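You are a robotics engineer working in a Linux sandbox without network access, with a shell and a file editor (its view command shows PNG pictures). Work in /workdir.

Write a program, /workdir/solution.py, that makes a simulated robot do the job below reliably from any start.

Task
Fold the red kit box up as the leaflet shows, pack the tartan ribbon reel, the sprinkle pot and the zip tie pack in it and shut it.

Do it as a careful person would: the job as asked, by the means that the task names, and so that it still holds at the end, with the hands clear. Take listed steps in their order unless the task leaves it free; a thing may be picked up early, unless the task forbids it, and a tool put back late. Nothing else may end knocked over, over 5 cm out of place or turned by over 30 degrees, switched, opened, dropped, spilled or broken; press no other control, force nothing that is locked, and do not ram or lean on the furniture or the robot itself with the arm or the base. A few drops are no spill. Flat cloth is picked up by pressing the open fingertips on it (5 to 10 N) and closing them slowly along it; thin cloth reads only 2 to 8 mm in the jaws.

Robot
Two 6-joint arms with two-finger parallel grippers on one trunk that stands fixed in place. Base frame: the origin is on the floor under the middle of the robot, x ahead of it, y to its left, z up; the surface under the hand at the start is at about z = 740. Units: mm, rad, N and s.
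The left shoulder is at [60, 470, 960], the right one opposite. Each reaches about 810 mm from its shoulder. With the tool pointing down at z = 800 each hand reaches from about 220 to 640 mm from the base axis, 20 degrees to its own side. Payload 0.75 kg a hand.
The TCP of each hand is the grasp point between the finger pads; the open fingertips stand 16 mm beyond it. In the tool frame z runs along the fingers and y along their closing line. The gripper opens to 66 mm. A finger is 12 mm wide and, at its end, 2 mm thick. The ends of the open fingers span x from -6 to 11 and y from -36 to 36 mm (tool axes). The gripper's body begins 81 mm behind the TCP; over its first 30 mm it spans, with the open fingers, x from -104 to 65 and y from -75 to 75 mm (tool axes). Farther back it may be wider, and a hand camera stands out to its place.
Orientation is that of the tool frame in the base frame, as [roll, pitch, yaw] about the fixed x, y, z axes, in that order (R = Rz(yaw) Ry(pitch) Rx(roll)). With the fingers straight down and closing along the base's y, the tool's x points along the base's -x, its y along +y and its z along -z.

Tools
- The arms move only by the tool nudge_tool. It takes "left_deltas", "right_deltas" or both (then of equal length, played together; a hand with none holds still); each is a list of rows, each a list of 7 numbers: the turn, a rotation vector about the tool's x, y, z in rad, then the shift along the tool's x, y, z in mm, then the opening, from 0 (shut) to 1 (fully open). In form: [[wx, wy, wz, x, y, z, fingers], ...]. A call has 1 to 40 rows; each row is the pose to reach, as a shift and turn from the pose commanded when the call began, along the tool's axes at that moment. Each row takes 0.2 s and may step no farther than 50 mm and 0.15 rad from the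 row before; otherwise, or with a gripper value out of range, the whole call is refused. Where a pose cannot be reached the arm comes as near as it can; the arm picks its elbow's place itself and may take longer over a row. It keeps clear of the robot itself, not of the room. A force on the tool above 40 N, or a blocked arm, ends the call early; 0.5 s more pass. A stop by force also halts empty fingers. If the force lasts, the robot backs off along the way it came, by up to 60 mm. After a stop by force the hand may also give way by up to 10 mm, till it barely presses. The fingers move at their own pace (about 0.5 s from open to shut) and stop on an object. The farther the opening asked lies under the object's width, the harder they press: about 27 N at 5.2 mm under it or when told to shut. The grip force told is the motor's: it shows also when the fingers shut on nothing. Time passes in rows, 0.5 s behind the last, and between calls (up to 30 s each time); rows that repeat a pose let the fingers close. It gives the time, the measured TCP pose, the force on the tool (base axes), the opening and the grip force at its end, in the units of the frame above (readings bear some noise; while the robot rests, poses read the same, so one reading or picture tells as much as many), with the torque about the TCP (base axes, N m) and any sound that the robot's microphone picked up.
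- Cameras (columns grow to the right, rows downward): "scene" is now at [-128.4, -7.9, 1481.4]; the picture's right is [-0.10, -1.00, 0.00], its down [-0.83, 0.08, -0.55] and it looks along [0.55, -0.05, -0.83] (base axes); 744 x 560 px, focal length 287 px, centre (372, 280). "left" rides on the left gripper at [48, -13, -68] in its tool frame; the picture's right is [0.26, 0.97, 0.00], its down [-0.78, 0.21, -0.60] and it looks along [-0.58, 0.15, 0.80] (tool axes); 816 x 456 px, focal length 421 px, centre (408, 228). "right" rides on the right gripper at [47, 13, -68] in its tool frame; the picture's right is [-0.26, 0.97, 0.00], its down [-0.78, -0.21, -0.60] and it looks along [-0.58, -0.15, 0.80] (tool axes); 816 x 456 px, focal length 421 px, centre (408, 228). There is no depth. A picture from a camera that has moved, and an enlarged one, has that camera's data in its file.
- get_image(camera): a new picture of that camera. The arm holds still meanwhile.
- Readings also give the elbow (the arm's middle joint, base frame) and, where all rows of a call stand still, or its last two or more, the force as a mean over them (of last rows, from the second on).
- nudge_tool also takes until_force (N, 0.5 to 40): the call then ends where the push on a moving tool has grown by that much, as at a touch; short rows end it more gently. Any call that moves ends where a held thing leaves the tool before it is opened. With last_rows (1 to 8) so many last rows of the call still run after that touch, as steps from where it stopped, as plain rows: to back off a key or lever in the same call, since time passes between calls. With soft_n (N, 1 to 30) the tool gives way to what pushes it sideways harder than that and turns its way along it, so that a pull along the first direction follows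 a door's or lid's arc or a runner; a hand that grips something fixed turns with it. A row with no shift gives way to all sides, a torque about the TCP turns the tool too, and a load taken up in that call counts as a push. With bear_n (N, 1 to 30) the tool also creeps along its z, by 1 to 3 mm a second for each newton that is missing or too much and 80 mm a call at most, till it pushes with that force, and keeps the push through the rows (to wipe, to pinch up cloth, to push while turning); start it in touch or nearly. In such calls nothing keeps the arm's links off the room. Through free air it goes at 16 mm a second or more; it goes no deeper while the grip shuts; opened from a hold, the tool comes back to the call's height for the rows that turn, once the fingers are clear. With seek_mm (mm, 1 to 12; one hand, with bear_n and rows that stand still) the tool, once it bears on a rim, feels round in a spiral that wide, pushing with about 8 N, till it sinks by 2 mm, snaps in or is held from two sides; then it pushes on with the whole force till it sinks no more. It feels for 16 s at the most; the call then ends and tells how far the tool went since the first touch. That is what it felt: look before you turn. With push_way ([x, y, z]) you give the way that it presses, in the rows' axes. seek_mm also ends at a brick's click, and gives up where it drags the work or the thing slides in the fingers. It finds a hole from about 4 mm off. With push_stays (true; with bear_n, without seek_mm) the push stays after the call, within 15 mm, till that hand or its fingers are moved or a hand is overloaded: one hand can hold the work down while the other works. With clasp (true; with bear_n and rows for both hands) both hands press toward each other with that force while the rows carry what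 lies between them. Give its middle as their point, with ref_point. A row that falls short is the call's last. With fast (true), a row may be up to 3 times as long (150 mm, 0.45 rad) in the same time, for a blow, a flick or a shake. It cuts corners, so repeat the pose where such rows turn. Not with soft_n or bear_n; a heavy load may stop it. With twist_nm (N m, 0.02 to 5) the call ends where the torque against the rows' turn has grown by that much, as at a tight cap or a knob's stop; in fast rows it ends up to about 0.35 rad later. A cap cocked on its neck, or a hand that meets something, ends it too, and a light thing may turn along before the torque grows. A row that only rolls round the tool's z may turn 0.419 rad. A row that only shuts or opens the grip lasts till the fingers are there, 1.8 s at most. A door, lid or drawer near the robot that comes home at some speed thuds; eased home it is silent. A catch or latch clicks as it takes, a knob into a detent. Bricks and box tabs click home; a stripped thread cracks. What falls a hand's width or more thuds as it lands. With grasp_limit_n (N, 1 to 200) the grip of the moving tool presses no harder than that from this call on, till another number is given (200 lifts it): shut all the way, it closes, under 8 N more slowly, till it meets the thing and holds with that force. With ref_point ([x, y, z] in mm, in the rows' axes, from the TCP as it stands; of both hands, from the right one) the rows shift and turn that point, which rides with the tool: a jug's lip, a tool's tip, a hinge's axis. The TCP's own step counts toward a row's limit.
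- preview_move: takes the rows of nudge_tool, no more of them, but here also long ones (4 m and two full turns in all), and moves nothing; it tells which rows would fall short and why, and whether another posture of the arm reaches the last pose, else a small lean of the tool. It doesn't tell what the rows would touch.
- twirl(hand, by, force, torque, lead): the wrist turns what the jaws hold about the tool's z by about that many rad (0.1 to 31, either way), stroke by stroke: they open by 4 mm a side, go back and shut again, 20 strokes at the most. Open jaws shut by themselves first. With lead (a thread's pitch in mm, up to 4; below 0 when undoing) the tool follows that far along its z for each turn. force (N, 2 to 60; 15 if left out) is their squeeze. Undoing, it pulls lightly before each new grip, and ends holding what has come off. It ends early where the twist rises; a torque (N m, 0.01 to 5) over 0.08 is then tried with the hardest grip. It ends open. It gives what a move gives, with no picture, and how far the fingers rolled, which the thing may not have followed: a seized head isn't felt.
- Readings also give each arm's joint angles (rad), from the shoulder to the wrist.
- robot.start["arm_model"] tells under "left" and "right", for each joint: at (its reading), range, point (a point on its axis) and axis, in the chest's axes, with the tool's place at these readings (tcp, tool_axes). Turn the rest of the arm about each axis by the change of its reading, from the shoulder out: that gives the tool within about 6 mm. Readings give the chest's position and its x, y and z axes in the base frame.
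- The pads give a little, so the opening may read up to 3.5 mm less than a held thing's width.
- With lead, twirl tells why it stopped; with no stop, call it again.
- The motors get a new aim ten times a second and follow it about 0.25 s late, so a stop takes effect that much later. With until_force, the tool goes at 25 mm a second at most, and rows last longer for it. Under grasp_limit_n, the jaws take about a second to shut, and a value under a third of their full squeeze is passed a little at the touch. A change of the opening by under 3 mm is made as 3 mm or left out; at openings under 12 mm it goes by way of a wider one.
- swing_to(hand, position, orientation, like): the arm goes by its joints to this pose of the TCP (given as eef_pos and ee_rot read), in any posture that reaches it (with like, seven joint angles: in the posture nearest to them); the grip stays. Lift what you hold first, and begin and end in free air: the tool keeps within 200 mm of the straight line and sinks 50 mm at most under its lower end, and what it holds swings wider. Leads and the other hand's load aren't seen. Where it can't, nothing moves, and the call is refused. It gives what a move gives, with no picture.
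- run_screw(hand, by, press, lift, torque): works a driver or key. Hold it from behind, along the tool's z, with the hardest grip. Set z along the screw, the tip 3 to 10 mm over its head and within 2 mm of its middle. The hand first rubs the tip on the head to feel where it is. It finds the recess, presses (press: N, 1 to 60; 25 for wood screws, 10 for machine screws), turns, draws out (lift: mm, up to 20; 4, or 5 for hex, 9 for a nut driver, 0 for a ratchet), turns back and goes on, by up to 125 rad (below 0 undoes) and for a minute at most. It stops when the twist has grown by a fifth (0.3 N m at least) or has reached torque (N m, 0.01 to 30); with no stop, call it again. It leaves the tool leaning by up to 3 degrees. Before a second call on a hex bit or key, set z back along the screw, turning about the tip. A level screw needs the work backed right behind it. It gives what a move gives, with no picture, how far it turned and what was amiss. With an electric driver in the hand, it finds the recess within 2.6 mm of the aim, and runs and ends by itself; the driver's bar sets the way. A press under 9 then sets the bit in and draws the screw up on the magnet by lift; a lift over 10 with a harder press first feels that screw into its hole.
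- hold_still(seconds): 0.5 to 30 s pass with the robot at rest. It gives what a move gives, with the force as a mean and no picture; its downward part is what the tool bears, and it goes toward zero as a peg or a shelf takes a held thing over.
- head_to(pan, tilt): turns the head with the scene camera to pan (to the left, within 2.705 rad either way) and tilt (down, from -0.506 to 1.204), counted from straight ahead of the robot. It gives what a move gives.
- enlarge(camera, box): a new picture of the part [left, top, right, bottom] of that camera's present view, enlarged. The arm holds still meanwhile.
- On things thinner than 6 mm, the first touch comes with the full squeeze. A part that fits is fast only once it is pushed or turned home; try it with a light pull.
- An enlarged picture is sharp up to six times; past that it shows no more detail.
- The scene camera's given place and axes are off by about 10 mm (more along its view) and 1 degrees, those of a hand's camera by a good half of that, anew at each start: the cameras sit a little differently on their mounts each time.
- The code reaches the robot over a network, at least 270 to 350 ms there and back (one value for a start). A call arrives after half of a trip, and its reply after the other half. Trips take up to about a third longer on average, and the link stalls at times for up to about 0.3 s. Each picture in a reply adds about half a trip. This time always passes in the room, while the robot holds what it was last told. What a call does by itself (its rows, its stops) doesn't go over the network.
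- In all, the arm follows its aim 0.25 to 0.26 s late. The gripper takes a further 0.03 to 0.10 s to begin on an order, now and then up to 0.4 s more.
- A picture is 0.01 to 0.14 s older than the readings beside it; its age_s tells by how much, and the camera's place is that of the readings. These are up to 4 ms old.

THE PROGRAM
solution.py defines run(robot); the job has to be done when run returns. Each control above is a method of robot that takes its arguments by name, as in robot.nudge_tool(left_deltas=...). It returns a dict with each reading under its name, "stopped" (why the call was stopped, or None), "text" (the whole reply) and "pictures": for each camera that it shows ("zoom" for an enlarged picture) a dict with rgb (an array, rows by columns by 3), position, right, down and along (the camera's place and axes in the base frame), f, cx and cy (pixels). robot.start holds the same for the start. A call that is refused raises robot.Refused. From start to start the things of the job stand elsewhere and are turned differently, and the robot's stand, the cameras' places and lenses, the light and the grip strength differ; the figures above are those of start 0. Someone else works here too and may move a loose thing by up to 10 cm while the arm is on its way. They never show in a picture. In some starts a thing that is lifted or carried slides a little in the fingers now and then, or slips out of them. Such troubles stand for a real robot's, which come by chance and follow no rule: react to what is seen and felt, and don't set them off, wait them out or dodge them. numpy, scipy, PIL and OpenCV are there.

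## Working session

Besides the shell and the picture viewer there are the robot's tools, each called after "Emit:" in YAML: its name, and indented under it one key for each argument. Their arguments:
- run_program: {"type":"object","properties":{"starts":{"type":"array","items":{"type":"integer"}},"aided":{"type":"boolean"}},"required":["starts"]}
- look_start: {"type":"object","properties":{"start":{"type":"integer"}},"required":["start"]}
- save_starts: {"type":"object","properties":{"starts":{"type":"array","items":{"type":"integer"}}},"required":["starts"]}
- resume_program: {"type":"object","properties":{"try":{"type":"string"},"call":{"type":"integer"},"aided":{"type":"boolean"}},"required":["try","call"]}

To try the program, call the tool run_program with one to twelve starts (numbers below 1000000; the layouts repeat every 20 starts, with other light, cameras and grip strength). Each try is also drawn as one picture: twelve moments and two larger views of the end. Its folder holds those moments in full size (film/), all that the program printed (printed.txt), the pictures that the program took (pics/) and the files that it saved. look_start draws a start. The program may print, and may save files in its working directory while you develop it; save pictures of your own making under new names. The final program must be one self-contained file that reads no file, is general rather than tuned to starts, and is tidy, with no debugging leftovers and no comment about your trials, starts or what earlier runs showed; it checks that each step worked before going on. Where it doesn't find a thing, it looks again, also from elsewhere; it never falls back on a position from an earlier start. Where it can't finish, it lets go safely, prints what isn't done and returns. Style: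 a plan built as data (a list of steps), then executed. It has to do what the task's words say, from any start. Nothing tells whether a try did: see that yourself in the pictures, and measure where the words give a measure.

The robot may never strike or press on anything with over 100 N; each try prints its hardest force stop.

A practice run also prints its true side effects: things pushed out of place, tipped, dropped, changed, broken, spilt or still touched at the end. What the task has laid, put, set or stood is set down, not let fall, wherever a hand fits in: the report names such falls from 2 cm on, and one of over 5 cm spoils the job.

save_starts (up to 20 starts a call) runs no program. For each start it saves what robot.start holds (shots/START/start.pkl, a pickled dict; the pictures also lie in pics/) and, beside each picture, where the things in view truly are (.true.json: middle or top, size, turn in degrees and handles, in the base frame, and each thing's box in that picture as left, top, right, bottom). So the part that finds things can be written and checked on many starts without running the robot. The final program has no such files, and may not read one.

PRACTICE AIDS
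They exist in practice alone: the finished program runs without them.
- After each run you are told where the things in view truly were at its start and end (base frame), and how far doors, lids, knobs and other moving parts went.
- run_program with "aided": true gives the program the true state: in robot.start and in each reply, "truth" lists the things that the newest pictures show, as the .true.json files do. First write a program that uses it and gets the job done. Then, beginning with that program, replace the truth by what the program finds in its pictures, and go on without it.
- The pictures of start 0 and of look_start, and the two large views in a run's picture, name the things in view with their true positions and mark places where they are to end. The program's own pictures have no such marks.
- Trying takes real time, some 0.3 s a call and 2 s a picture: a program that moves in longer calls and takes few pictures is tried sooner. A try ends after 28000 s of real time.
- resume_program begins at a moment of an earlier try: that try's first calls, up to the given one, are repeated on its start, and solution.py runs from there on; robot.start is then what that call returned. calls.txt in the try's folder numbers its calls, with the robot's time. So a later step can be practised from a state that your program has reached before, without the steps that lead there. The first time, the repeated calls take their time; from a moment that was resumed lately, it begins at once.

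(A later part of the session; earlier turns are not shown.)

```bash
cd /workdir; ls; wc -l src/*.py dev/*.py | tail -60
```

```text
__pycache__
dev
geo_truth.py
mk.sh
pics
runs
shots
solution.py
src
start0
   119 src/b_arm.py
   109 src/c_box.py
   213 src/d_sight.py
    32 src/e_table.py
   183 src/f_rig.py
   347 src/g_plan.py
   166 src/h_calib.py
    50 dev/base0.py
    44 dev/cal.py
     5 dev/crop.py
    16 dev/dry.py
    36 dev/e1.py
    22 dev/e10.py
    20 dev/e11.py
     8 dev/e12.py
    18 dev/e13.py
     5 dev/e14.py
    18 dev/e15.py
     8 dev/e16.py
    11 dev/e17.py
     7 dev/e18.py
    16 dev/e2.py
    15 dev/e3.py
    20 dev/e4.py
     4 dev/e5.py
    18 dev/e6.py
    16 dev/e7.py
    27 dev/e8.py
    23 dev/e9.py
    29 dev/fing.py
    61 dev/flat.py
    39 dev/kin.py
     8 dev/lay.py
    20 dev/ld.py
    75 dev/lid.py
    42 dev/model.py
    12 dev/mont.py
   108 dev/moves.py
    11 dev/off.py
   132 dev/plan.py
   106 dev/rig.py
    13 dev/show.py
    11 dev/t1.py
    16 dev/t10.py
    26 dev/t2.py
    14 dev/t3.py
    42 dev/t4.py
    16 dev/t5.py
    21 dev/t6.py
    12 dev/t7.py
     9 dev/t8.py
    38 dev/t9.py
    49 dev/tools.py
    14 dev/top.py
    12 dev/v1.py
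    23 dev/v2.py
     7 dev/v3.py
    14 dev/v4.py
     6 dev/v5.py
  2693 total
```

```bash
cd /workdir; cat src/a_base.py src/b_arm.py src/c_box.py
```

```text
"""Folds the red kit box as its leaflet shows, packs the three trims in it and shuts it.

The box is followed in the scene camera as a jointed model, and the flat blank serves as
the target on which cameras and arms are calibrated. One hand holds the box down while
the other folds. Card springs back, so each crease is bent past its angle and then looked
at again. PLAN, at the end of the file, lists the steps.

Lengths are in mm and forces in N; creases and leans are in degrees, joints in rad.
"""
import re
from collections import namedtuple
from itertools import product

import cv2
import numpy as np
from scipy.optimize import least_squares
from scipy.spatial.transform import Rotation

TABLE = 740.0
X, Y, UP = np.eye(3)
NOTHING = np.zeros(3)
DOWN = np.diag([-1.0, 1.0, -1.0])


class Stuck(Exception):
    """A step cannot go on the way it was planned."""


# ---------------------------------------------------------------------------- geometry

def sin(degrees):
    return np.sin(np.radians(degrees))


def cos(degrees):
    return np.cos(np.radians(degrees))


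def tan(degrees):
    return np.tan(np.radians(degrees))


def norm(v):
    return np.linalg.norm(v, axis=-1)


def unit(v):
    v = np.asarray(v, float)
    return v / (norm(v)[..., None] + 1e-12)


def cross(a, b):
    return np.array([a[1] * b[2] - a[2] * b[1], a[2] * b[0] - a[0] * b[2],
                     a[0] * b[1] - a[1] * b[0]])


def spin(axis, angle):
    """Rotation about a unit axis by an angle in rad."""
    x, y, z = axis
    K = np.array([[0, -z, y], [z, 0, -x], [-y, x, 0]])
    return np.eye(3) + np.sin(angle) * K + (1 - np.cos(angle)) * K @ K


def turn(axis, degrees):
    return spin(axis, np.radians(degrees))


def rotvec(R):
    return Rotation.from_matrix(R).as_rotvec()


def frame(z, y):
    """Orientation with the given z axis and a y axis as near as can be to the given one."""
    z = unit(z)
    y = unit(y - z * (z @ y))
    return np.array([cross(y, z), y, z]).T


def pose(R, p):
    T = np.eye(4)
    T[:3, :3], T[:3, 3] = R, p
    return T


def on_table(x, y, yaw):
    return pose(turn(UP, yaw), (x, y, TABLE))


def heading(T):
    return np.degrees(np.arctan2(T[1, 0], T[0, 0]))


def twist(x):
    """Pose from a rotation vector and a shift."""
    return pose(spin(unit(x[:3]), norm(x[:3])), x[3:6])


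def inv(T):
    return pose(T[:3, :3].T, -T[:3, :3].T @ T[:3, 3])


def apply(T, points):
    return np.asarray(points, float) @ T[:3, :3].T + T[:3, 3]


def shifted(T, by):
    return pose(T[:3, :3], T[:3, 3] + by)


def between(A, B, t):
    step = twist(np.r_[rotvec(A[:3, :3].T @ B[:3, :3]) * t, NOTHING])
    return shifted(A @ step, (B[:3, 3] - A[:3, 3]) * t)


def count_steps(A, B, length, angle):
    """How many steps of at most this length and angle (rad) lead from pose A to pose B."""
    need = max(norm(B[:3, 3] - A[:3, 3]) / length, norm(rotvec(A[:3, :3].T @ B[:3, :3])) / angle)
    return max(1, int(np.ceil(need - 1e-6)))


def line(A, B, length, angle):
    n = count_steps(A, B, length, angle)
    return [between(A, B, k / n) for k in range(1, n + 1)]


def block_distance(points, low, high):
    """Signed distance of points from an axis-aligned block."""
    d = np.maximum(np.asarray(low) - points, points - np.asarray(high))
    return norm(np.maximum(d, 0)) + np.minimum(d.max(-1), 0)


# ---------------------------------------------------------------------------- the arms

SIGN = {'left': -1.0, 'right': 1.0}
OTHER = {'left': 'right', 'right': 'left'}
SHOULDER = {hand: np.array([60, -470 * s, 960.0]) for hand, s in SIGN.items()}
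JOINT_LOW = np.array([-3.054, -1.815, 0.035, -3.054, -1.832, -3.054])
JOINT_HIGH = np.array([3.054, 1.221, 3.106, 3.054, 2.199, 3.054])
FLANGE = np.array([[0, 0, 1.0], [0, 1, 0], [-1, 0, 0]])
UPPER_ARM, CRANK, FOREARM, HAND = np.hypot(60, 300), np.arctan2(60, 300), 300.0, 200.0
FULL_GAP = 66.0
TIP_Z, TIP_X = 15.6, (-2.84, 7.06)

# How the soft joints fall short: sag per N m of weight, friction band, stiffness in N m/rad.
SAG = np.array([0, 2.85, 1.5, 9, 5, 0]) * 1e-3
BAND = np.array([3, 12.5, 8, 3, 5, 3.3]) * 1e-3
BAND_PER_LOAD = np.array([0, 1, 0, 0, 0, 0]) * 1e-3
STIFFNESS = np.array([150, 265, 227, 100, 150, 30.0])


def linkage(hand, q):
    """The tool's pose, and a point on each joint's axis and that axis."""
    s, shoulder = SIGN[hand], SHOULDER[hand]
    R0 = spin(UP, s * q[0])
    elbow = shoulder + R0 @ spin(Y, q[1]) @ (60, 0, 300)
    R2 = R0 @ spin(Y, q[1] + q[2] - np.pi / 2)
    wrist = elbow + FOREARM * R2[:, 0]
    R3 = R2 @ spin(X, s * q[3])
    R5 = R3 @ spin(Y, q[4]) @ spin(X, s * q[5])
    points = np.array([shoulder, shoulder, elbow, wrist, wrist, wrist])
    axes = np.array([s * UP, R0[:, 1], R0[:, 1], s * R2[:, 0], R3[:, 1], s * R5[:, 0]])
    return pose(R5 @ FLANGE, wrist + HAND * R5[:, 0]), points, axes


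def fk(hand, q):
    return linkage(hand, q)[0]


def ik(hand, T, near=None):
    """Joint angles (elbow up) for a tool pose, or None where it is out of reach."""
    s, d = SIGN[hand], T[:3, 3] - HAND * T[:3, 2] - SHOULDER[hand]
    out, far = np.hypot(d[0], d[1]), norm(d)
    if far > UPPER_ARM + FOREARM - 1:
        return None
    spread = np.clip((UPPER_ARM ** 2 + far ** 2 - FOREARM ** 2) / (2 * UPPER_ARM * far), -1, 1)
    upper = np.pi / 2 - np.arctan2(d[2], out) - np.arccos(spread)
    fore = np.arctan2(UPPER_ARM * np.cos(upper) - d[2], out - UPPER_ARM * np.sin(upper))
    swing = np.arctan2(d[1], d[0])
    M = (spin(UP, swing) @ spin(Y, fore)).T @ T[:3, :3] @ FLANGE.T
    rolls = s * np.arctan2((M[1, 0], M[0, 1]), (-M[2, 0], M[0, 2]))
    q = np.array([s * swing, upper - CRANK, fore - upper + CRANK + np.pi / 2,
                  rolls[0], np.arccos(np.clip(M[0, 0], -1, 1)), rolls[1]])
    if near is None:
        return q
    flipped = q * (1, 1, 1, 1, -1, 1) - np.pi * np.sign(q) * (0, 0, 0, 1, 0, 1)
    return min(q, flipped, key=lambda option: np.abs(option - near).sum())


def margin(q):
    """How far a posture keeps from the joints' limits."""
    return -1 if q is None else min((q - JOINT_LOW).min(), (JOINT_HIGH - q).min())


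def tip(gap=0, side=0):
    """A fingertip (side 1 or -1), or the point between the two, in the tool frame."""
    return np.array([np.mean(TIP_X), side * gap / 2, TIP_Z])


def jacobian(hand, q):
    T, points, axes = linkage(hand, q)
    return np.r_[np.cross(axes, apply(T, tip()) - points).T / 1000, axes.T]


def weight_torques(hand, q):
    T, points, axes = linkage(hand, q)
    torques = np.zeros(6)
    for kg, middle, joints in ((0.9, points[2], 2), (0.55, points[3], 4),
                               (0.9, apply(T, (-8, 0, -110)), 6)):
        levers = (np.cross(UP, middle - points) * axes).sum(1)
        torques[:joints] += 9.81e-3 * kg * levers[:joints]
    return torques


def hand_outline(hand):
    """Points on the hand's surface in the tool frame, and how each moves as the jaws open."""
    fingers = [(x, side * y, TIP_Z - d, side / 2) for d in (0, 10, 22, 36, 50, 66, 86)
               for side in (1, -1) for x in (TIP_X[0] - .365 * min(d, 70), TIP_X[1] + .194 * d)
               for y in (.1 * d, 1.75 + .46 * min(d, 62))]
    rail = product((-25, 25), np.linspace(-75, 75, 7), (-76, -102), [0])
    camera = [(x, 13 * SIGN[hand] + y, z, 0) for x, z in ((38, -62), (65, -82), (60, -110))
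              for y in (-22, 22)]
    motor = product((-104, -65), (-30, 30), (-90, -135), [0])
    return np.array([*fingers, *rail, *camera, *motor], float)


HAND_OUTLINE = {hand: hand_outline(hand) for hand in SIGN}


def hand_points(hand, gap):
    """The hand's outline at an opening; the first 24 points lie near the fingertips."""
    return HAND_OUTLINE[hand][:, :3] + HAND_OUTLINE[hand][:, 3:] * gap * Y


def arm_spheres(hand, q, gap):
    """Spheres (x, y, z, radius) that stand in for the hand and the forearm."""
    T, points, _ = linkage(hand, q)
    spheres = [(0, side * (gap / 2 + y), z, r) for side in (1, -1)
               for y, z, r in ((2, 8, 8), (7, -12, 14), (13, -35, 21), (17, -60, 27))]
    spheres += [(0, y, -88, 28) for y in (-55, -28, 0, 28, 55)]
    spheres += [(48, 13 * SIGN[hand], -84, 30), (-48, 0, -112, 32), (-80, 0, -112, 32),
                (0, 0, -125, 42), (0, 0, -165, 42), (0, 0, -205, 48)]
    spheres = np.array(spheres, float)
    forearm = points[3] + np.outer((.15, .35, .55, .75, 1), points[2] - points[3])
    return np.r_[np.c_[apply(T, spheres[:, :3]), spheres[:, 3]], np.c_[forearm, [45] * 5]]


def sphere_gap(A, B):
    return (norm(A[:, None, :3] - B[None, :, :3]) - A[:, None, 3] - B[None, :, 3]).min()


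# ---------------------------------------------------------------------------- the box
# The box frame has its origin under the middle of the base, y toward the lid and x toward
# the right side. Panels are given as they lie in the flat blank; 0 degrees is flat.

CARD = 3.0
Panel = namedtuple('Panel', 'parent hinge way outline')


def box_panels():
    def across(parent, y, way, half):
        return Panel(parent, (0, y, CARD / 2), way * Y, half + [(-a, b) for a, b in half[::-1]])

    panels = {
        'base': across(None, 0, 0, [(96.4, -101.7), (96.4, 101.7)]),
        'front wall': across('base', -101.7, -1, [(97.5, -152.6), (97.5, -101.7)]),
        'wall top': across('front wall', -152.6, -1, [(93, -159.5), (93, -152.6)]),
        'inner wall': across('wall top', -159.5, -1, [
            (35, -207.5), (37, -210.5), (69, -210.5), (71, -207.5), (90.3, -207.5), (93, -159.5)]),
        'back wall': across('base', 101.7, 1, [(96, 101.7), (96, 152.7)]),
        'lid': across('back wall', 152.7, 1, [(92, 152.7), (92, 346)]),
        'flap': across('lid', 346, 1, [(86.5, 346), (75.5, 389)])}
    for side, s in (('right', 1), ('left', -1)):
        for name, parent, hinge, way, outline in (
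                ('side', 'base', (96.4, 0), s * X,
                 [(96.4, -98.3), (146.6, -98.3), (146.6, 98.3), (96.4, 98.3)]),
                ('front ear', f'{side} side', (121, -98.3), -Y,
                 [(99.4, -157.3), (134.5, -157.3), (144.3, -138), (144.3, -98.3), (99.4, -98.3)]),
                ('back ear', f'{side} side', (121, 98.3), Y,
                 [(99.4, 98.3), (144.5, 98.3), (144.5, 137), (135, 156.3), (99.4, 156.3)]),
                ('wing', 'lid', (92, 250), s * X,
                 [(92, 158.5), (100, 160), (109, 166), (117.5, 176), (126, 189.5), (134.5, 206),
                  (134.5, 322.5), (92, 338.5)])):
            panels[f'{side} {name}'] = Panel(parent, (s * hinge[0], hinge[1], CARD / 2), way,
                                             [(s * x, y) for x, y in outline][::s])
    return panels


PANELS = box_panels()
NAMES = list(PANELS)
HINGES = NAMES[1:]
FLAT = dict.fromkeys(HINGES, 0.0)
CORNERS = {name: np.c_[p.outline, np.zeros(len(p.outline))] for name, p in PANELS.items()}
ROLL = ('front wall', 'wall top', 'inner wall')
BACK = ('back wall', 'lid', 'flap')
WINGS = ('right wing', 'left wing')


def carries(hinge, name):
    """Whether a panel moves with a hinge."""
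    return name == hinge or name is not None and carries(hinge, PANELS[name].parent)


CARRIED = np.array([[carries(hinge, name) for hinge in HINGES] for name in NAMES])


def place(name, angles):
    """Pose of a panel in the box frame; creases that are not given lie flat."""
    return np.eye(4) if name == 'base' else place(PANELS[name].parent, angles) @ bend(name, angles)


def bend(name, angles):
    panel = PANELS[name]
    R = turn(cross(panel.way, UP), angles.get(name, 0))
    return pose(R, panel.hinge - R @ panel.hinge)


def places(angles):
    """Poses of all panels, in the order of NAMES."""
    found = {'base': np.eye(4)}
    for name in HINGES:
        found[name] = found[PANELS[name].parent] @ bend(name, angles)
    return np.array(list(found.values()))


def rim_samples(spacing):
    """Points along every outline: panel, point, direction, and whether the edge is a cut."""
    rows = []
    for k, name in enumerate(NAMES):
        creases = [p for n, p in PANELS.items() if name in (n, p.parent) and p.parent]
        for a, b in zip(CORNERS[name], np.roll(CORNERS[name], -1, 0)):
            cut = not any(abs((a - p.hinge) @ p.way) + abs((b - p.hinge) @ p.way) < 1
                          for p in creases)
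            n = int(norm(b - a) / spacing + .3)
            rows += [(k, a + (b - a) * (i + .5) / n, unit(b - a), cut) for i in range(n)]
    return [np.array(column) for column in zip(*rows)]


def hull_planes():
    """For each panel, lines (a, b, c) that all have a x + b y + c < 0 inside it."""
    planes = np.tile([0, 0, -1.0], (len(NAMES), 8, 1))
    for k, name in enumerate(NAMES):
        hull = cv2.convexHull(np.float32(PANELS[name].outline))[:, 0]
        out = unit((np.roll(hull, -1, 0) - hull)[:, ::-1] * (1, -1))
        planes[k, :len(hull)] = np.c_[out, -(out * hull).sum(1)]
    return planes


HULLS = hull_planes()


OUTLINE = rim_samples(18.0)


def box_points(B, angles):
    """Points along all edges of the box when it stands at B."""
    F = (B @ places(angles))[OUTLINE[0]]
    return np.einsum('nij,nj->ni', F[:, :3, :3], OUTLINE[1]) + F[:, :3, 3]
```

```bash
cd /workdir; cat src/d_sight.py src/e_table.py src/f_rig.py
```

```text
# ---------------------------------------------------------------------------- seeing the box

RIMS = rim_samples(5.0)
Edges = namedtuple('Edges', 'panel point pixel normal tan mask')
Fit = namedtuple('Fit', 'camera angles seen share score')


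def camera_pose(picture):
    axes = np.array([picture['right'], picture['down'], picture['along']]).T
    return pose(axes, picture['position'])


def sample(image, pixels):
    at = (pixels - 0.5).astype(np.float32)
    return cv2.remap(image, at[..., 0], at[..., 1], cv2.INTER_LINEAR,
                     borderMode=cv2.BORDER_REPLICATE)


def disc(size):
    return cv2.getStructuringElement(cv2.MORPH_ELLIPSE, (size, size))


def peaks(strength, good, reach):
    """For each row, the offset from its middle of the best good peak, and whether it has one."""
    offsets = np.arange(strength.shape[1]) - strength.shape[1] // 2
    merit = np.where(good, strength / (1 + (2 * offsets / reach) ** 2), 0)[:, 1:-1]
    merit *= (strength[:, 1:-1] >= strength[:, :-2]) & (strength[:, 1:-1] >= strength[:, 2:])
    rows, k = np.arange(len(merit)), merit.argmax(1) + 1
    a, b, c = (strength[rows, k + d] for d in (-1, 0, 1))
    return offsets[k] + np.clip((a - c) / np.minimum(a - 2 * b + c, -1e-6) / 2, -1, 1), \
        merit[rows, k - 1] > 0


class View:
    """A picture, with how red each pixel is and where the robot's dark parts hide the scene."""

    def __init__(self, picture):
        self.f, self.centre = picture['f'], np.array([picture['cx'], picture['cy']])
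        self.camera = camera_pose(picture)
        self.rgb = cv2.GaussianBlur(picture['rgb'].astype(np.float32), (0, 0), 0.7)
        self.size = np.array(self.rgb.shape[1::-1])
        red, green, _ = cv2.split(self.rgb)
        self.chroma = red - green
        self.red = np.minimum(self.chroma / (red + green + 20), 0.42)
        dark = np.uint8((self.rgb.max(2) < 80) & (self.red < 0.24) & (self.red > -0.1))
        self.hidden = np.float32(cv2.dilate(cv2.morphologyEx(dark, cv2.MORPH_OPEN, disc(7)), disc(9)))
        self.card = np.clip((self.red - 0.26) / 0.08, -1, 1) * (1 - self.hidden)

    def project(self, camera, points):
        d = (points - camera[:3, 3]) @ camera[:3, :3]
        return self.centre + self.f * d[..., :2] / np.maximum(d[..., 2:], 1)

    def cast(self, camera, pixels, z):
        """Where the rays through pixels meet the level z."""
        d = (np.asarray(pixels, float) - self.centre) / self.f @ camera[:3, :2].T + camera[:3, 2]
        return camera[:3, 3] + d * (z - camera[2, 3]) / d[..., 2:]

    def inside(self, pixels, border=3):
        return ((pixels > border) & (pixels < self.size - border)).all(-1)

    def edges(self, camera, angles):
        """Where the box, seen from this pose in its frame, shows red against something else."""
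        F, eye = places(angles), camera[:3, 3]
        eyes = np.einsum('kji,kj->ki', F[:, :3, :3], eye - F[:, :3, 3])
        face = np.where(eyes[:, 2] > CARD / 2, CARD, 0)
        mask = np.zeros(self.size[::-1], np.uint8)
        for name, T, z in zip(NAMES, F, face):
            corners = apply(T, CORNERS[name] + z * UP)
            if ((corners - eye) @ camera[:3, 2]).min() > 10:
                polygon = np.int32((self.project(camera, corners) - 0.5) * 8)
                cv2.fillPoly(mask, [polygon], 1, shift=3)

        k, point, way, cut = RIMS
        out = np.cross(way, UP)
        near, far = point + face[k, None] * UP, point + (CARD - face[k, None]) * UP
        local = np.array([near, far, near + way, near + out])
        world = np.einsum('nij,mnj->mni', F[k, :3, :3], local) + F[k, :3, 3]
        at, behind, ahead, beside = self.project(camera, world)
        rays = (world[0] - eye) @ F[:, :3, :3]
        hit = (CARD / 2 - eyes[:, 2:]) / (rays[..., 2] + 1e-9)
        spots = eyes[:, None, :2] + hit[..., None] * rays[..., :2]
        within = (spots @ HULLS[:, :, :2].transpose(0, 2, 1) + HULLS[:, None, :, 2] < 1).all(2)
        within &= (hit > 0) & (hit < 1 - 2 / norm(world[0] - eye))
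        within[k, np.arange(len(k))] = False
        seen = ~within.any(0) & self.inside(at) & ((world[0] - eye) @ camera[:3, 2] > 30)

        normal = unit((ahead - at)[:, ::-1] * (1, -1))
        band = cut & (((eyes[k] - near) * out).sum(1) > 0)
        normal *= np.sign(((beside - at + band[:, None] * (behind - at)) * normal).sum(1))[:, None]
        width = band * ((behind - at) * normal).sum(1)
        band &= (width > 1.2) & ((world[3] - world[0])[:, 2] > 0.45)
        blurred = np.where(band | (width <= 0), 0, 1.5 / np.maximum(width, 2.5))[:, None]
        near, at = near + blurred * (far - near), at + blurred * (behind - at)

        def covered(pixels):
            column, row = np.clip(pixels, 0, self.size - 1).astype(int).T
            return mask[row, column] > 0

        first = seen & covered(at - 2.5 * normal) & (band | ~covered(at + 2.5 * normal))
        second = seen & band & covered(behind + 2.5 * normal)
        return Edges(np.r_[k[first], k[second]], np.r_[near[first], far[second]],
                     np.r_[at[first], behind[second]], np.r_[normal[first], -normal[second]],
                     np.r_[band[first], band[second]], mask)

    def profiles(self, edges, reach):
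        """Across each edge: how sharply red falls off, where that can be card, and if in sight."""
        offsets = np.arange(-reach - 3, reach + 3.5)
        pixels = edges.pixel[:, None] + offsets[:, None] * edges.normal[:, None]
        red, hidden = sample(self.red, pixels), sample(self.hidden, pixels)[:, 2:-2] > 0.5
        hidden |= ~self.inside(pixels[:, 2:-2])
        level = np.where(edges.tan[:, None], red, sample(self.chroma, pixels))
        fall, inner = level[:, 1:-3] - level[:, 3:-1], level[:, :-4]
        outer = np.minimum(level[:, 3:-1], level[:, 4:]) / np.where(edges.tan, .72, .55)[:, None]
        good = (red[:, :-4] > 0.28) & (fall > inner / 8) & (outer < inner) & ~hidden
        return fall, good, ~hidden[:, reach + 1]

    def match(self, edges, reach):
        """The edges that have a partner in the picture, moved to the partner's pixel."""
        if not len(edges.panel):
            return edges
        offset, found = peaks(*self.profiles(edges, reach)[:2], reach)
        edges = edges._replace(pixel=edges.pixel + offset[:, None] * edges.normal)
        return Edges(*(column[found] for column in edges[:-1]), edges.mask)

    def judge(self, camera, angles, reach=2):
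        """How well a guess explains the picture, and the share of its edges that are there."""
        edges = self.edges(camera, angles)
        if not len(edges.panel):
            return -np.inf, 0
        _, good, shown = self.profiles(edges, reach)
        found = (good[:, 1:-1].any(1) & shown).sum()
        area = cv2.mean(self.card, edges.mask)[0] * cv2.countNonZero(edges.mask)
        scale = self.f / norm(camera[:3, 3])
        return found - 0.45 * shown.sum() + area / (60 * scale ** 2), found / max(shown.sum(), 40)

    def refine(self, camera, angles, slack, hinge_slack, reaches):
        """Fits the camera's pose in the box frame and the creases to the picture's edges.

        slack says how far the box may turn (rad) and shift, hinge_slack how far a crease may.
        """
        prior = np.r_[slack, np.radians(np.ones(len(HINGES)) * hinge_slack) + 1e-6]
        total, doubt, angles = np.zeros(len(prior)), prior, dict(angles)
        for reach in reaches:
            found = self.match(self.edges(camera, angles), reach)
            if len(found.panel) < 12:
                break
            F = places(angles)
            P = np.einsum('nij,nj->ni', F[found.panel, :3, :3], found.point) + F[found.panel, :3, 3]
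            d = (P - camera[:3, 3]) @ camera[:3, :3]
            slope = np.c_[found.normal, -(found.normal * d[:, :2]).sum(1) / d[:, 2]]
            slope = self.f * slope / d[:, 2:] @ camera[:3, :3].T
            J = [np.cross(P, slope), slope]
            for j, name in enumerate(HINGES):
                lever = P - apply(F[j + 1], PANELS[name].hinge)
                axis = F[j + 1, :3, :3] @ cross(PANELS[name].way, UP)
                J.append((np.cross(lever, slope) @ axis * CARRIED[found.panel, j])[:, None])
            J = np.hstack(J) * prior
            error = ((found.pixel - self.project(camera, P)) * found.normal).sum(1)
            step = np.zeros(len(prior))
            for width in np.geomspace(reach, max(reach / 5, 0.7), 6):
                weighted = J.T / (1 + ((error - J @ step) / width) ** 2) ** 2 / (2 * width) ** 2
                covariance = np.linalg.inv(weighted @ J + np.eye(len(prior)))
                step = covariance @ (weighted @ error - total)
            total, doubt = total + step, np.sqrt(np.diag(covariance)) * prior
            camera = inv(twist(step[:6] * prior[:6])) @ camera
            for name, change in zip(HINGES, np.degrees(step[6:] * prior[6:])):
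                angles[name] += change
        score, share = self.judge(camera, angles)
        edges = self.edges(camera, angles)
        support = CARRIED[self.match(edges, 2).panel].sum(0) / (CARRIED[edges.panel].sum(0) + 4)
        seen = {name for name, d, s in zip(HINGES, np.degrees(doubt[6:]), support)
                if d < 3 and s > 0.35}
        return Fit(camera, angles, seen, share, score)


SLIDING = np.array([.001, .001, .05, 12, 12, .3])
PLAN_X, PLAN_Y = np.mgrid[40:860:5.0, -880:640:5.0]


def plan_view(view, image):
    """An image laid out on the table's plane, on the grid PLAN_X, PLAN_Y."""
    pixels = view.project(view.camera, np.dstack([PLAN_X, PLAN_Y, np.full_like(PLAN_X, TABLE)]))
    return sample(image, pixels) * view.inside(pixels)


def follow(view, camera, angles, guesses):
    """Fits the box to a view; guesses gives the range in which to look for some creases."""
    slack = np.array([15 if name in guesses else 0.7 for name in HINGES])
    fit = view.refine(camera, angles, SLIDING, 0.7, (24, 12, 6, 3))
    for name, (low, high) in guesses.items():
        step = 1.2 if name in BACK[:2] else 3
        tries = [{**fit.angles, name: a} for a in np.arange(low, high + step, step)]
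        best = max(tries, key=lambda guess: view.judge(fit.camera, guess, 3)[0])
        fit = view.refine(fit.camera, best, SLIDING, slack, (8, 4))
    return view.refine(fit.camera, fit.angles, SLIDING, slack, (6, 3, 3))


def search(view, angles, near, yaws):
    """The likeliest places of the box on the whole table; near is where it last was."""
    seen, found = np.float32(plan_view(view, view.card)), []
    for yaw in yaws:
        B, shape = on_table(*near, yaw), np.zeros((181, 181), np.uint8)
        for name, F in zip(NAMES, places(angles)):
            pixels = view.project(view.camera, apply(B @ F, CORNERS[name]))
            cells = (view.cast(view.camera, pixels, TABLE)[:, :2] - near) / 5 + 90
            cv2.fillPoly(shape, [np.int32(cells[:, ::-1] * 8)], 1, shift=3)
        template = np.float32(shape * 2.0 - cv2.dilate(shape, disc(7)))
        scores = cv2.matchTemplate(np.pad(seen, 90), template, cv2.TM_CCORR)
        cell = np.unravel_index(scores.argmax(), scores.shape)
        found.append((scores[cell], PLAN_X[cell], PLAN_Y[cell], yaw))
    return [on_table(*spot[1:]) for spot in sorted(found, reverse=True)[:3]]


# ---------------------------------------------------------------------------- seeing the table

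Block = namedtuple('Block', 'pose low high')
PLATFORM = Block(np.eye(4), (-400, -700, 765), (176, 700, 833))
LEAFLET = Block(pose(turn(Y, 27 - 90), NOTHING), (0, -210, -70), (297, 210, 0))
TRAY = Block(pose(np.eye(3), (0, 0, 12)), (-140, -80, -12), (140, 80, 0))


def find_bright(view, block, xs, ys):
    """Finds a thing whose face at z = 0 is a bright rectangle; gives it placed, and a merit."""
    low, high = np.array(block.low[:2], float), np.array(block.high[:2], float)
    t = np.linspace(0.08, 0.92, 10)
    rim = np.r_[np.c_[t, 0 * t], np.c_[t, 0 * t + 1], np.c_[0 * t, t], np.c_[0 * t + 1, t]]
    out = np.c_[np.repeat([(0, -1), (0, 1), (-1, 0), (1, 0)], len(t), 0), np.zeros(len(rim))]
    rim = np.c_[low + rim * (high - low), np.zeros(len(rim))]
    light = np.log(view.rgb.min(2) + 10)
    best, spans = None, [np.arange(*xs, 7.0), np.arange(*ys, 7.0), np.arange(-30, 31, 3.0)]
    for width in (6, 3):
        x, y = (grid.ravel() for grid in np.meshgrid(*spans[:2]))
        found = []
        for yaw in spans[2]:
            points = apply(on_table(0, 0, yaw) @ block.pose, [rim - width * out, rim + width * out])
            pixels = view.project(view.camera, points[:, None] + np.c_[x, y, 0 * x][:, None])
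            step = np.clip(sample(light, pixels[0]) - sample(light, pixels[1]), -0.05, 0.12) / 0.12
            step *= np.where(sample(view.hidden, pixels[1]) > 0, 0.3, view.inside(pixels[0]))
            merit = step.mean(1)
            found.append((merit.max(), x[merit.argmax()], y[merit.argmax()], yaw))
        merit, *best = max(found)
        spans = [middle + np.arange(-6, 7) * step for middle, step in zip(best, (1.5, 1.5, 0.5))]
    return block._replace(pose=on_table(*best) @ block.pose), merit


# ---------------------------------------------------------------------------- the robot at work

class Moved(Stuck):
    """The box is not where the step expected it."""


def read_pose(reply, hand):
    R = Rotation.from_euler('xyz', reply[f'{hand}_ee_rot']).as_matrix()
    return pose(R, reply[f'{hand}_eef_pos'])


class Arm:
    """What an arm is aiming at, and what is known of its errors."""

    def __init__(self, hand, start):
        self.hand, self.command = hand, read_pose(start, hand)
        self.q, self.gap, self.push = ik(hand, self.command), FULL_GAP, NOTHING
        self.way, self.trim, self.offsets = np.zeros((3, 6))
        self.tool = np.eye(4)
        self.mount = self.told_mount = inv(self.command) @ camera_pose(start['pictures'][hand])

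    def goal(self):
        return fk(self.hand, self.q + self.offsets) @ self.tool

    def solve(self, T):
        """The joint readings at which the tool is truly at T."""
        q = ik(self.hand, T @ inv(self.tool), self.q + self.offsets)
        if margin(q) < 0.03:
            raise Stuck(f'the {self.hand} hand does not reach')
        return q - self.offsets

    def aim(self, q, push):
        """The pose to command so that the soft joints come to q while the hand pushes."""
        self.way = np.clip(self.way + (q - self.q) / 0.0015, -1, 1)
        self.q, self.push = q, push
        load = weight_torques(self.hand, q)
        friction = self.way * (BAND + BAND_PER_LOAD * np.abs(load))
        spring = jacobian(self.hand, q)[:3].T @ push / STIFFNESS
        return fk(self.hand, q + self.trim - SAG * load + friction + spring)

    def spheres(self):
        return arm_spheres(self.hand, self.q + self.offsets, self.gap)


class Job:
    """The robot, and all that is known of the box and the things around it."""

    def __init__(self, robot):
        self.robot, self.reply = robot, robot.start
        self.arms = {hand: Arm(hand, robot.start) for hand in SIGN}
        self.scene, self.scene_mount = View(robot.start['pictures']['scene']), np.eye(4)
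        self.box, self.angles, self.calibrated = None, dict(FLAT), False
        self.things, self.items = {'platform': PLATFORM}, {}
        self.clicks, self.attempt = 0, 0

    def call(self, name, **arguments):
        try:
            reply = getattr(self.robot, name)(**arguments)
        except self.robot.Refused as refusal:
            raise Stuck(f'{name} was refused: {refusal}')
        self.clicks += sum(text.count('click') for text in re.findall('heard.*', reply['text']))
        if 't' in reply:
            self.reply = reply
        return reply

    def reading(self, hand, name):
        return self.reply[f'{hand}_{name}']

    def joints(self, hand):
        coarse = np.delete(self.reading(hand, 'joint angles'), 2)
        fine = ik(hand, read_pose(self.reply, hand), coarse)
        return coarse if fine is None else fine

    def where(self, hand):
        """Where the tool truly is."""
        arm = self.arms[hand]
        return fk(hand, self.joints(hand) + arm.offsets) @ arm.tool

    def wait(self, seconds):
        self.call('hold_still', seconds=float(seconds))

    def swing(self, hand, T):
        """Moves through free air to an absolute pose, from which all later rows count."""
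        arm = self.arms[hand]
        command = arm.aim(arm.solve(T), NOTHING)
        self.call('swing_to', hand=hand, position=command[:3, 3].tolist(),
                  orientation=Rotation.from_matrix(command[:3, :3]).as_euler('xyz').tolist(),
                  like=np.insert(arm.q, 2, 0).tolist())
        arm.command = command

    def play(self, paths, carrying=False, **options):
        """Takes hands along equally long paths of (true pose, opening, push)."""
        rows = []
        for points in zip(*paths.values()):
            moves = [(self.arms[h], self.arms[h].q, self.arms[h].solve(T), gap, push)
                     for h, (T, gap, push) in zip(paths, points)]
            parts = int(max(np.abs(new - old).max() for _, old, new, *_ in moves) / 0.125) + 1
            for t in np.arange(1, parts + 1) / parts:
                rows.append({arm.hand: (arm.aim(old + (new - old) * t, push), gap)
                             for arm, old, new, gap, push in moves})
            for arm, *_, gap, _ in moves:
                arm.gap = gap
        for _ in range(6):
            rows = self.send(rows, options)
            if rows is None:
                return
            if carrying or len(paths) > 1 or 'left the tool' not in self.reply['text']:
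                break
        for hand in paths:
            self.arms[hand].q, self.arms[hand].push = self.joints(hand), NOTHING
        raise Stuck(f'a move ended early ({self.reply["stopped"] or "out of reach"})')

    def send(self, rows, options):
        """Sends rows of commanded poses in calls of allowed size; gives those left after a stop."""
        while rows:
            last, sent = {hand: self.arms[hand].command for hand in rows[0]}, []
            deltas = {f'{hand}_deltas': [] for hand in last}
            while rows and len(sent) < 40:
                n = max(count_steps(last[h], T, 48, 0.145) for h, (T, _) in rows[0].items())
                sent.append(rows.pop(0) if n == 1 else
                            {h: (between(last[h], T, 1 / n), gap) for h, (T, gap) in rows[0].items()})
                for hand, (T, gap) in sent[-1].items():
                    D, last[hand] = inv(self.arms[hand].command) @ T, T
                    row = np.r_[rotvec(D[:3, :3]), D[:3, 3], np.clip(gap / FULL_GAP, 0, 1)]
                    deltas[f'{hand}_deltas'].append(row.tolist())
            reply = self.call('nudge_tool', **deltas, **options)
            reset = 'is now the measured one' in reply['text']
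            for hand in last:
                self.arms[hand].command = read_pose(reply, hand) if reset else last[hand]
            if reply['stopped'] or 'out of reach' in reply['text']:
                row = re.search(r'in row (\d+)', reply['text'])
                return sent[int(row.group(1)) - 1 if row else 0:] + rows
        return None

    def overview(self):
        self.scene = View(self.call('get_image', camera='scene')['pictures']['scene'])
        self.scene.camera = self.scene.camera @ self.scene_mount
        return self.scene

    def zoom(self, points, border):
        """An enlarged view from the scene camera that takes in the points."""
        pixels, size = self.scene.project(self.scene.camera, points), self.scene.size
        low, high = pixels.min(0) - border, pixels.max(0) + border
        half = np.clip(((high - low) / size).max(), 1 / 6, 1) * size / 2
        middle = np.clip((low + high) / 2, half, size - half)
        box = np.round(np.r_[middle - half, middle + half]).astype(int).tolist()
        view = View(self.call('enlarge', camera='scene', box=box)['pictures']['zoom'])
        view.camera = view.camera @ self.scene_mount
        return view

    def hand_view(self, hand):
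        view = View(self.call('get_image', camera=hand)['pictures'][hand])
        view.camera = self.where(hand) @ self.arms[hand].mount
        return view

    def look(self, guesses={}):
        """Finds the box and the guessed creases anew; gives the creases that could be seen."""
        states = [{**self.angles, **{name: span[k] for name, span in guesses.items()}}
                  for k in (0, 1)] + [self.angles]
        view = self.zoom(np.concatenate([box_points(self.box, state) for state in states]), 8)
        fit = follow(view, inv(self.box) @ view.camera, self.angles, guesses)
        if fit.share < 0.7:
            fits = [(fit, view)]
            yaws = heading(self.box) + np.arange(-48, 49, 4)
            for B in search(self.overview(), self.angles, self.box[:2, 3], yaws)[:2]:
                view = self.zoom(np.concatenate([box_points(B, state) for state in states]), 12)
                fits.append((follow(view, inv(B) @ view.camera, self.angles, guesses), view))
            fit, view = max(fits, key=lambda pair: pair[0].share)
            if fit.share < 0.55:
                raise Stuck('the box is not to be seen')
        B = view.camera @ inv(fit.camera)
        self.box = on_table(B[0, 3], B[1, 3], heading(B))
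        self.angles.update({name: fit.angles[name] for name in guesses if name in fit.seen})
        return fit.seen

    def check_box(self):
        """Follows a small shift of the box; a large one calls for a new plan."""
        before = self.box
        self.look()
        if count_steps(before, self.box, 14, 0.09) > 1:
            raise Moved('the box has moved')
```

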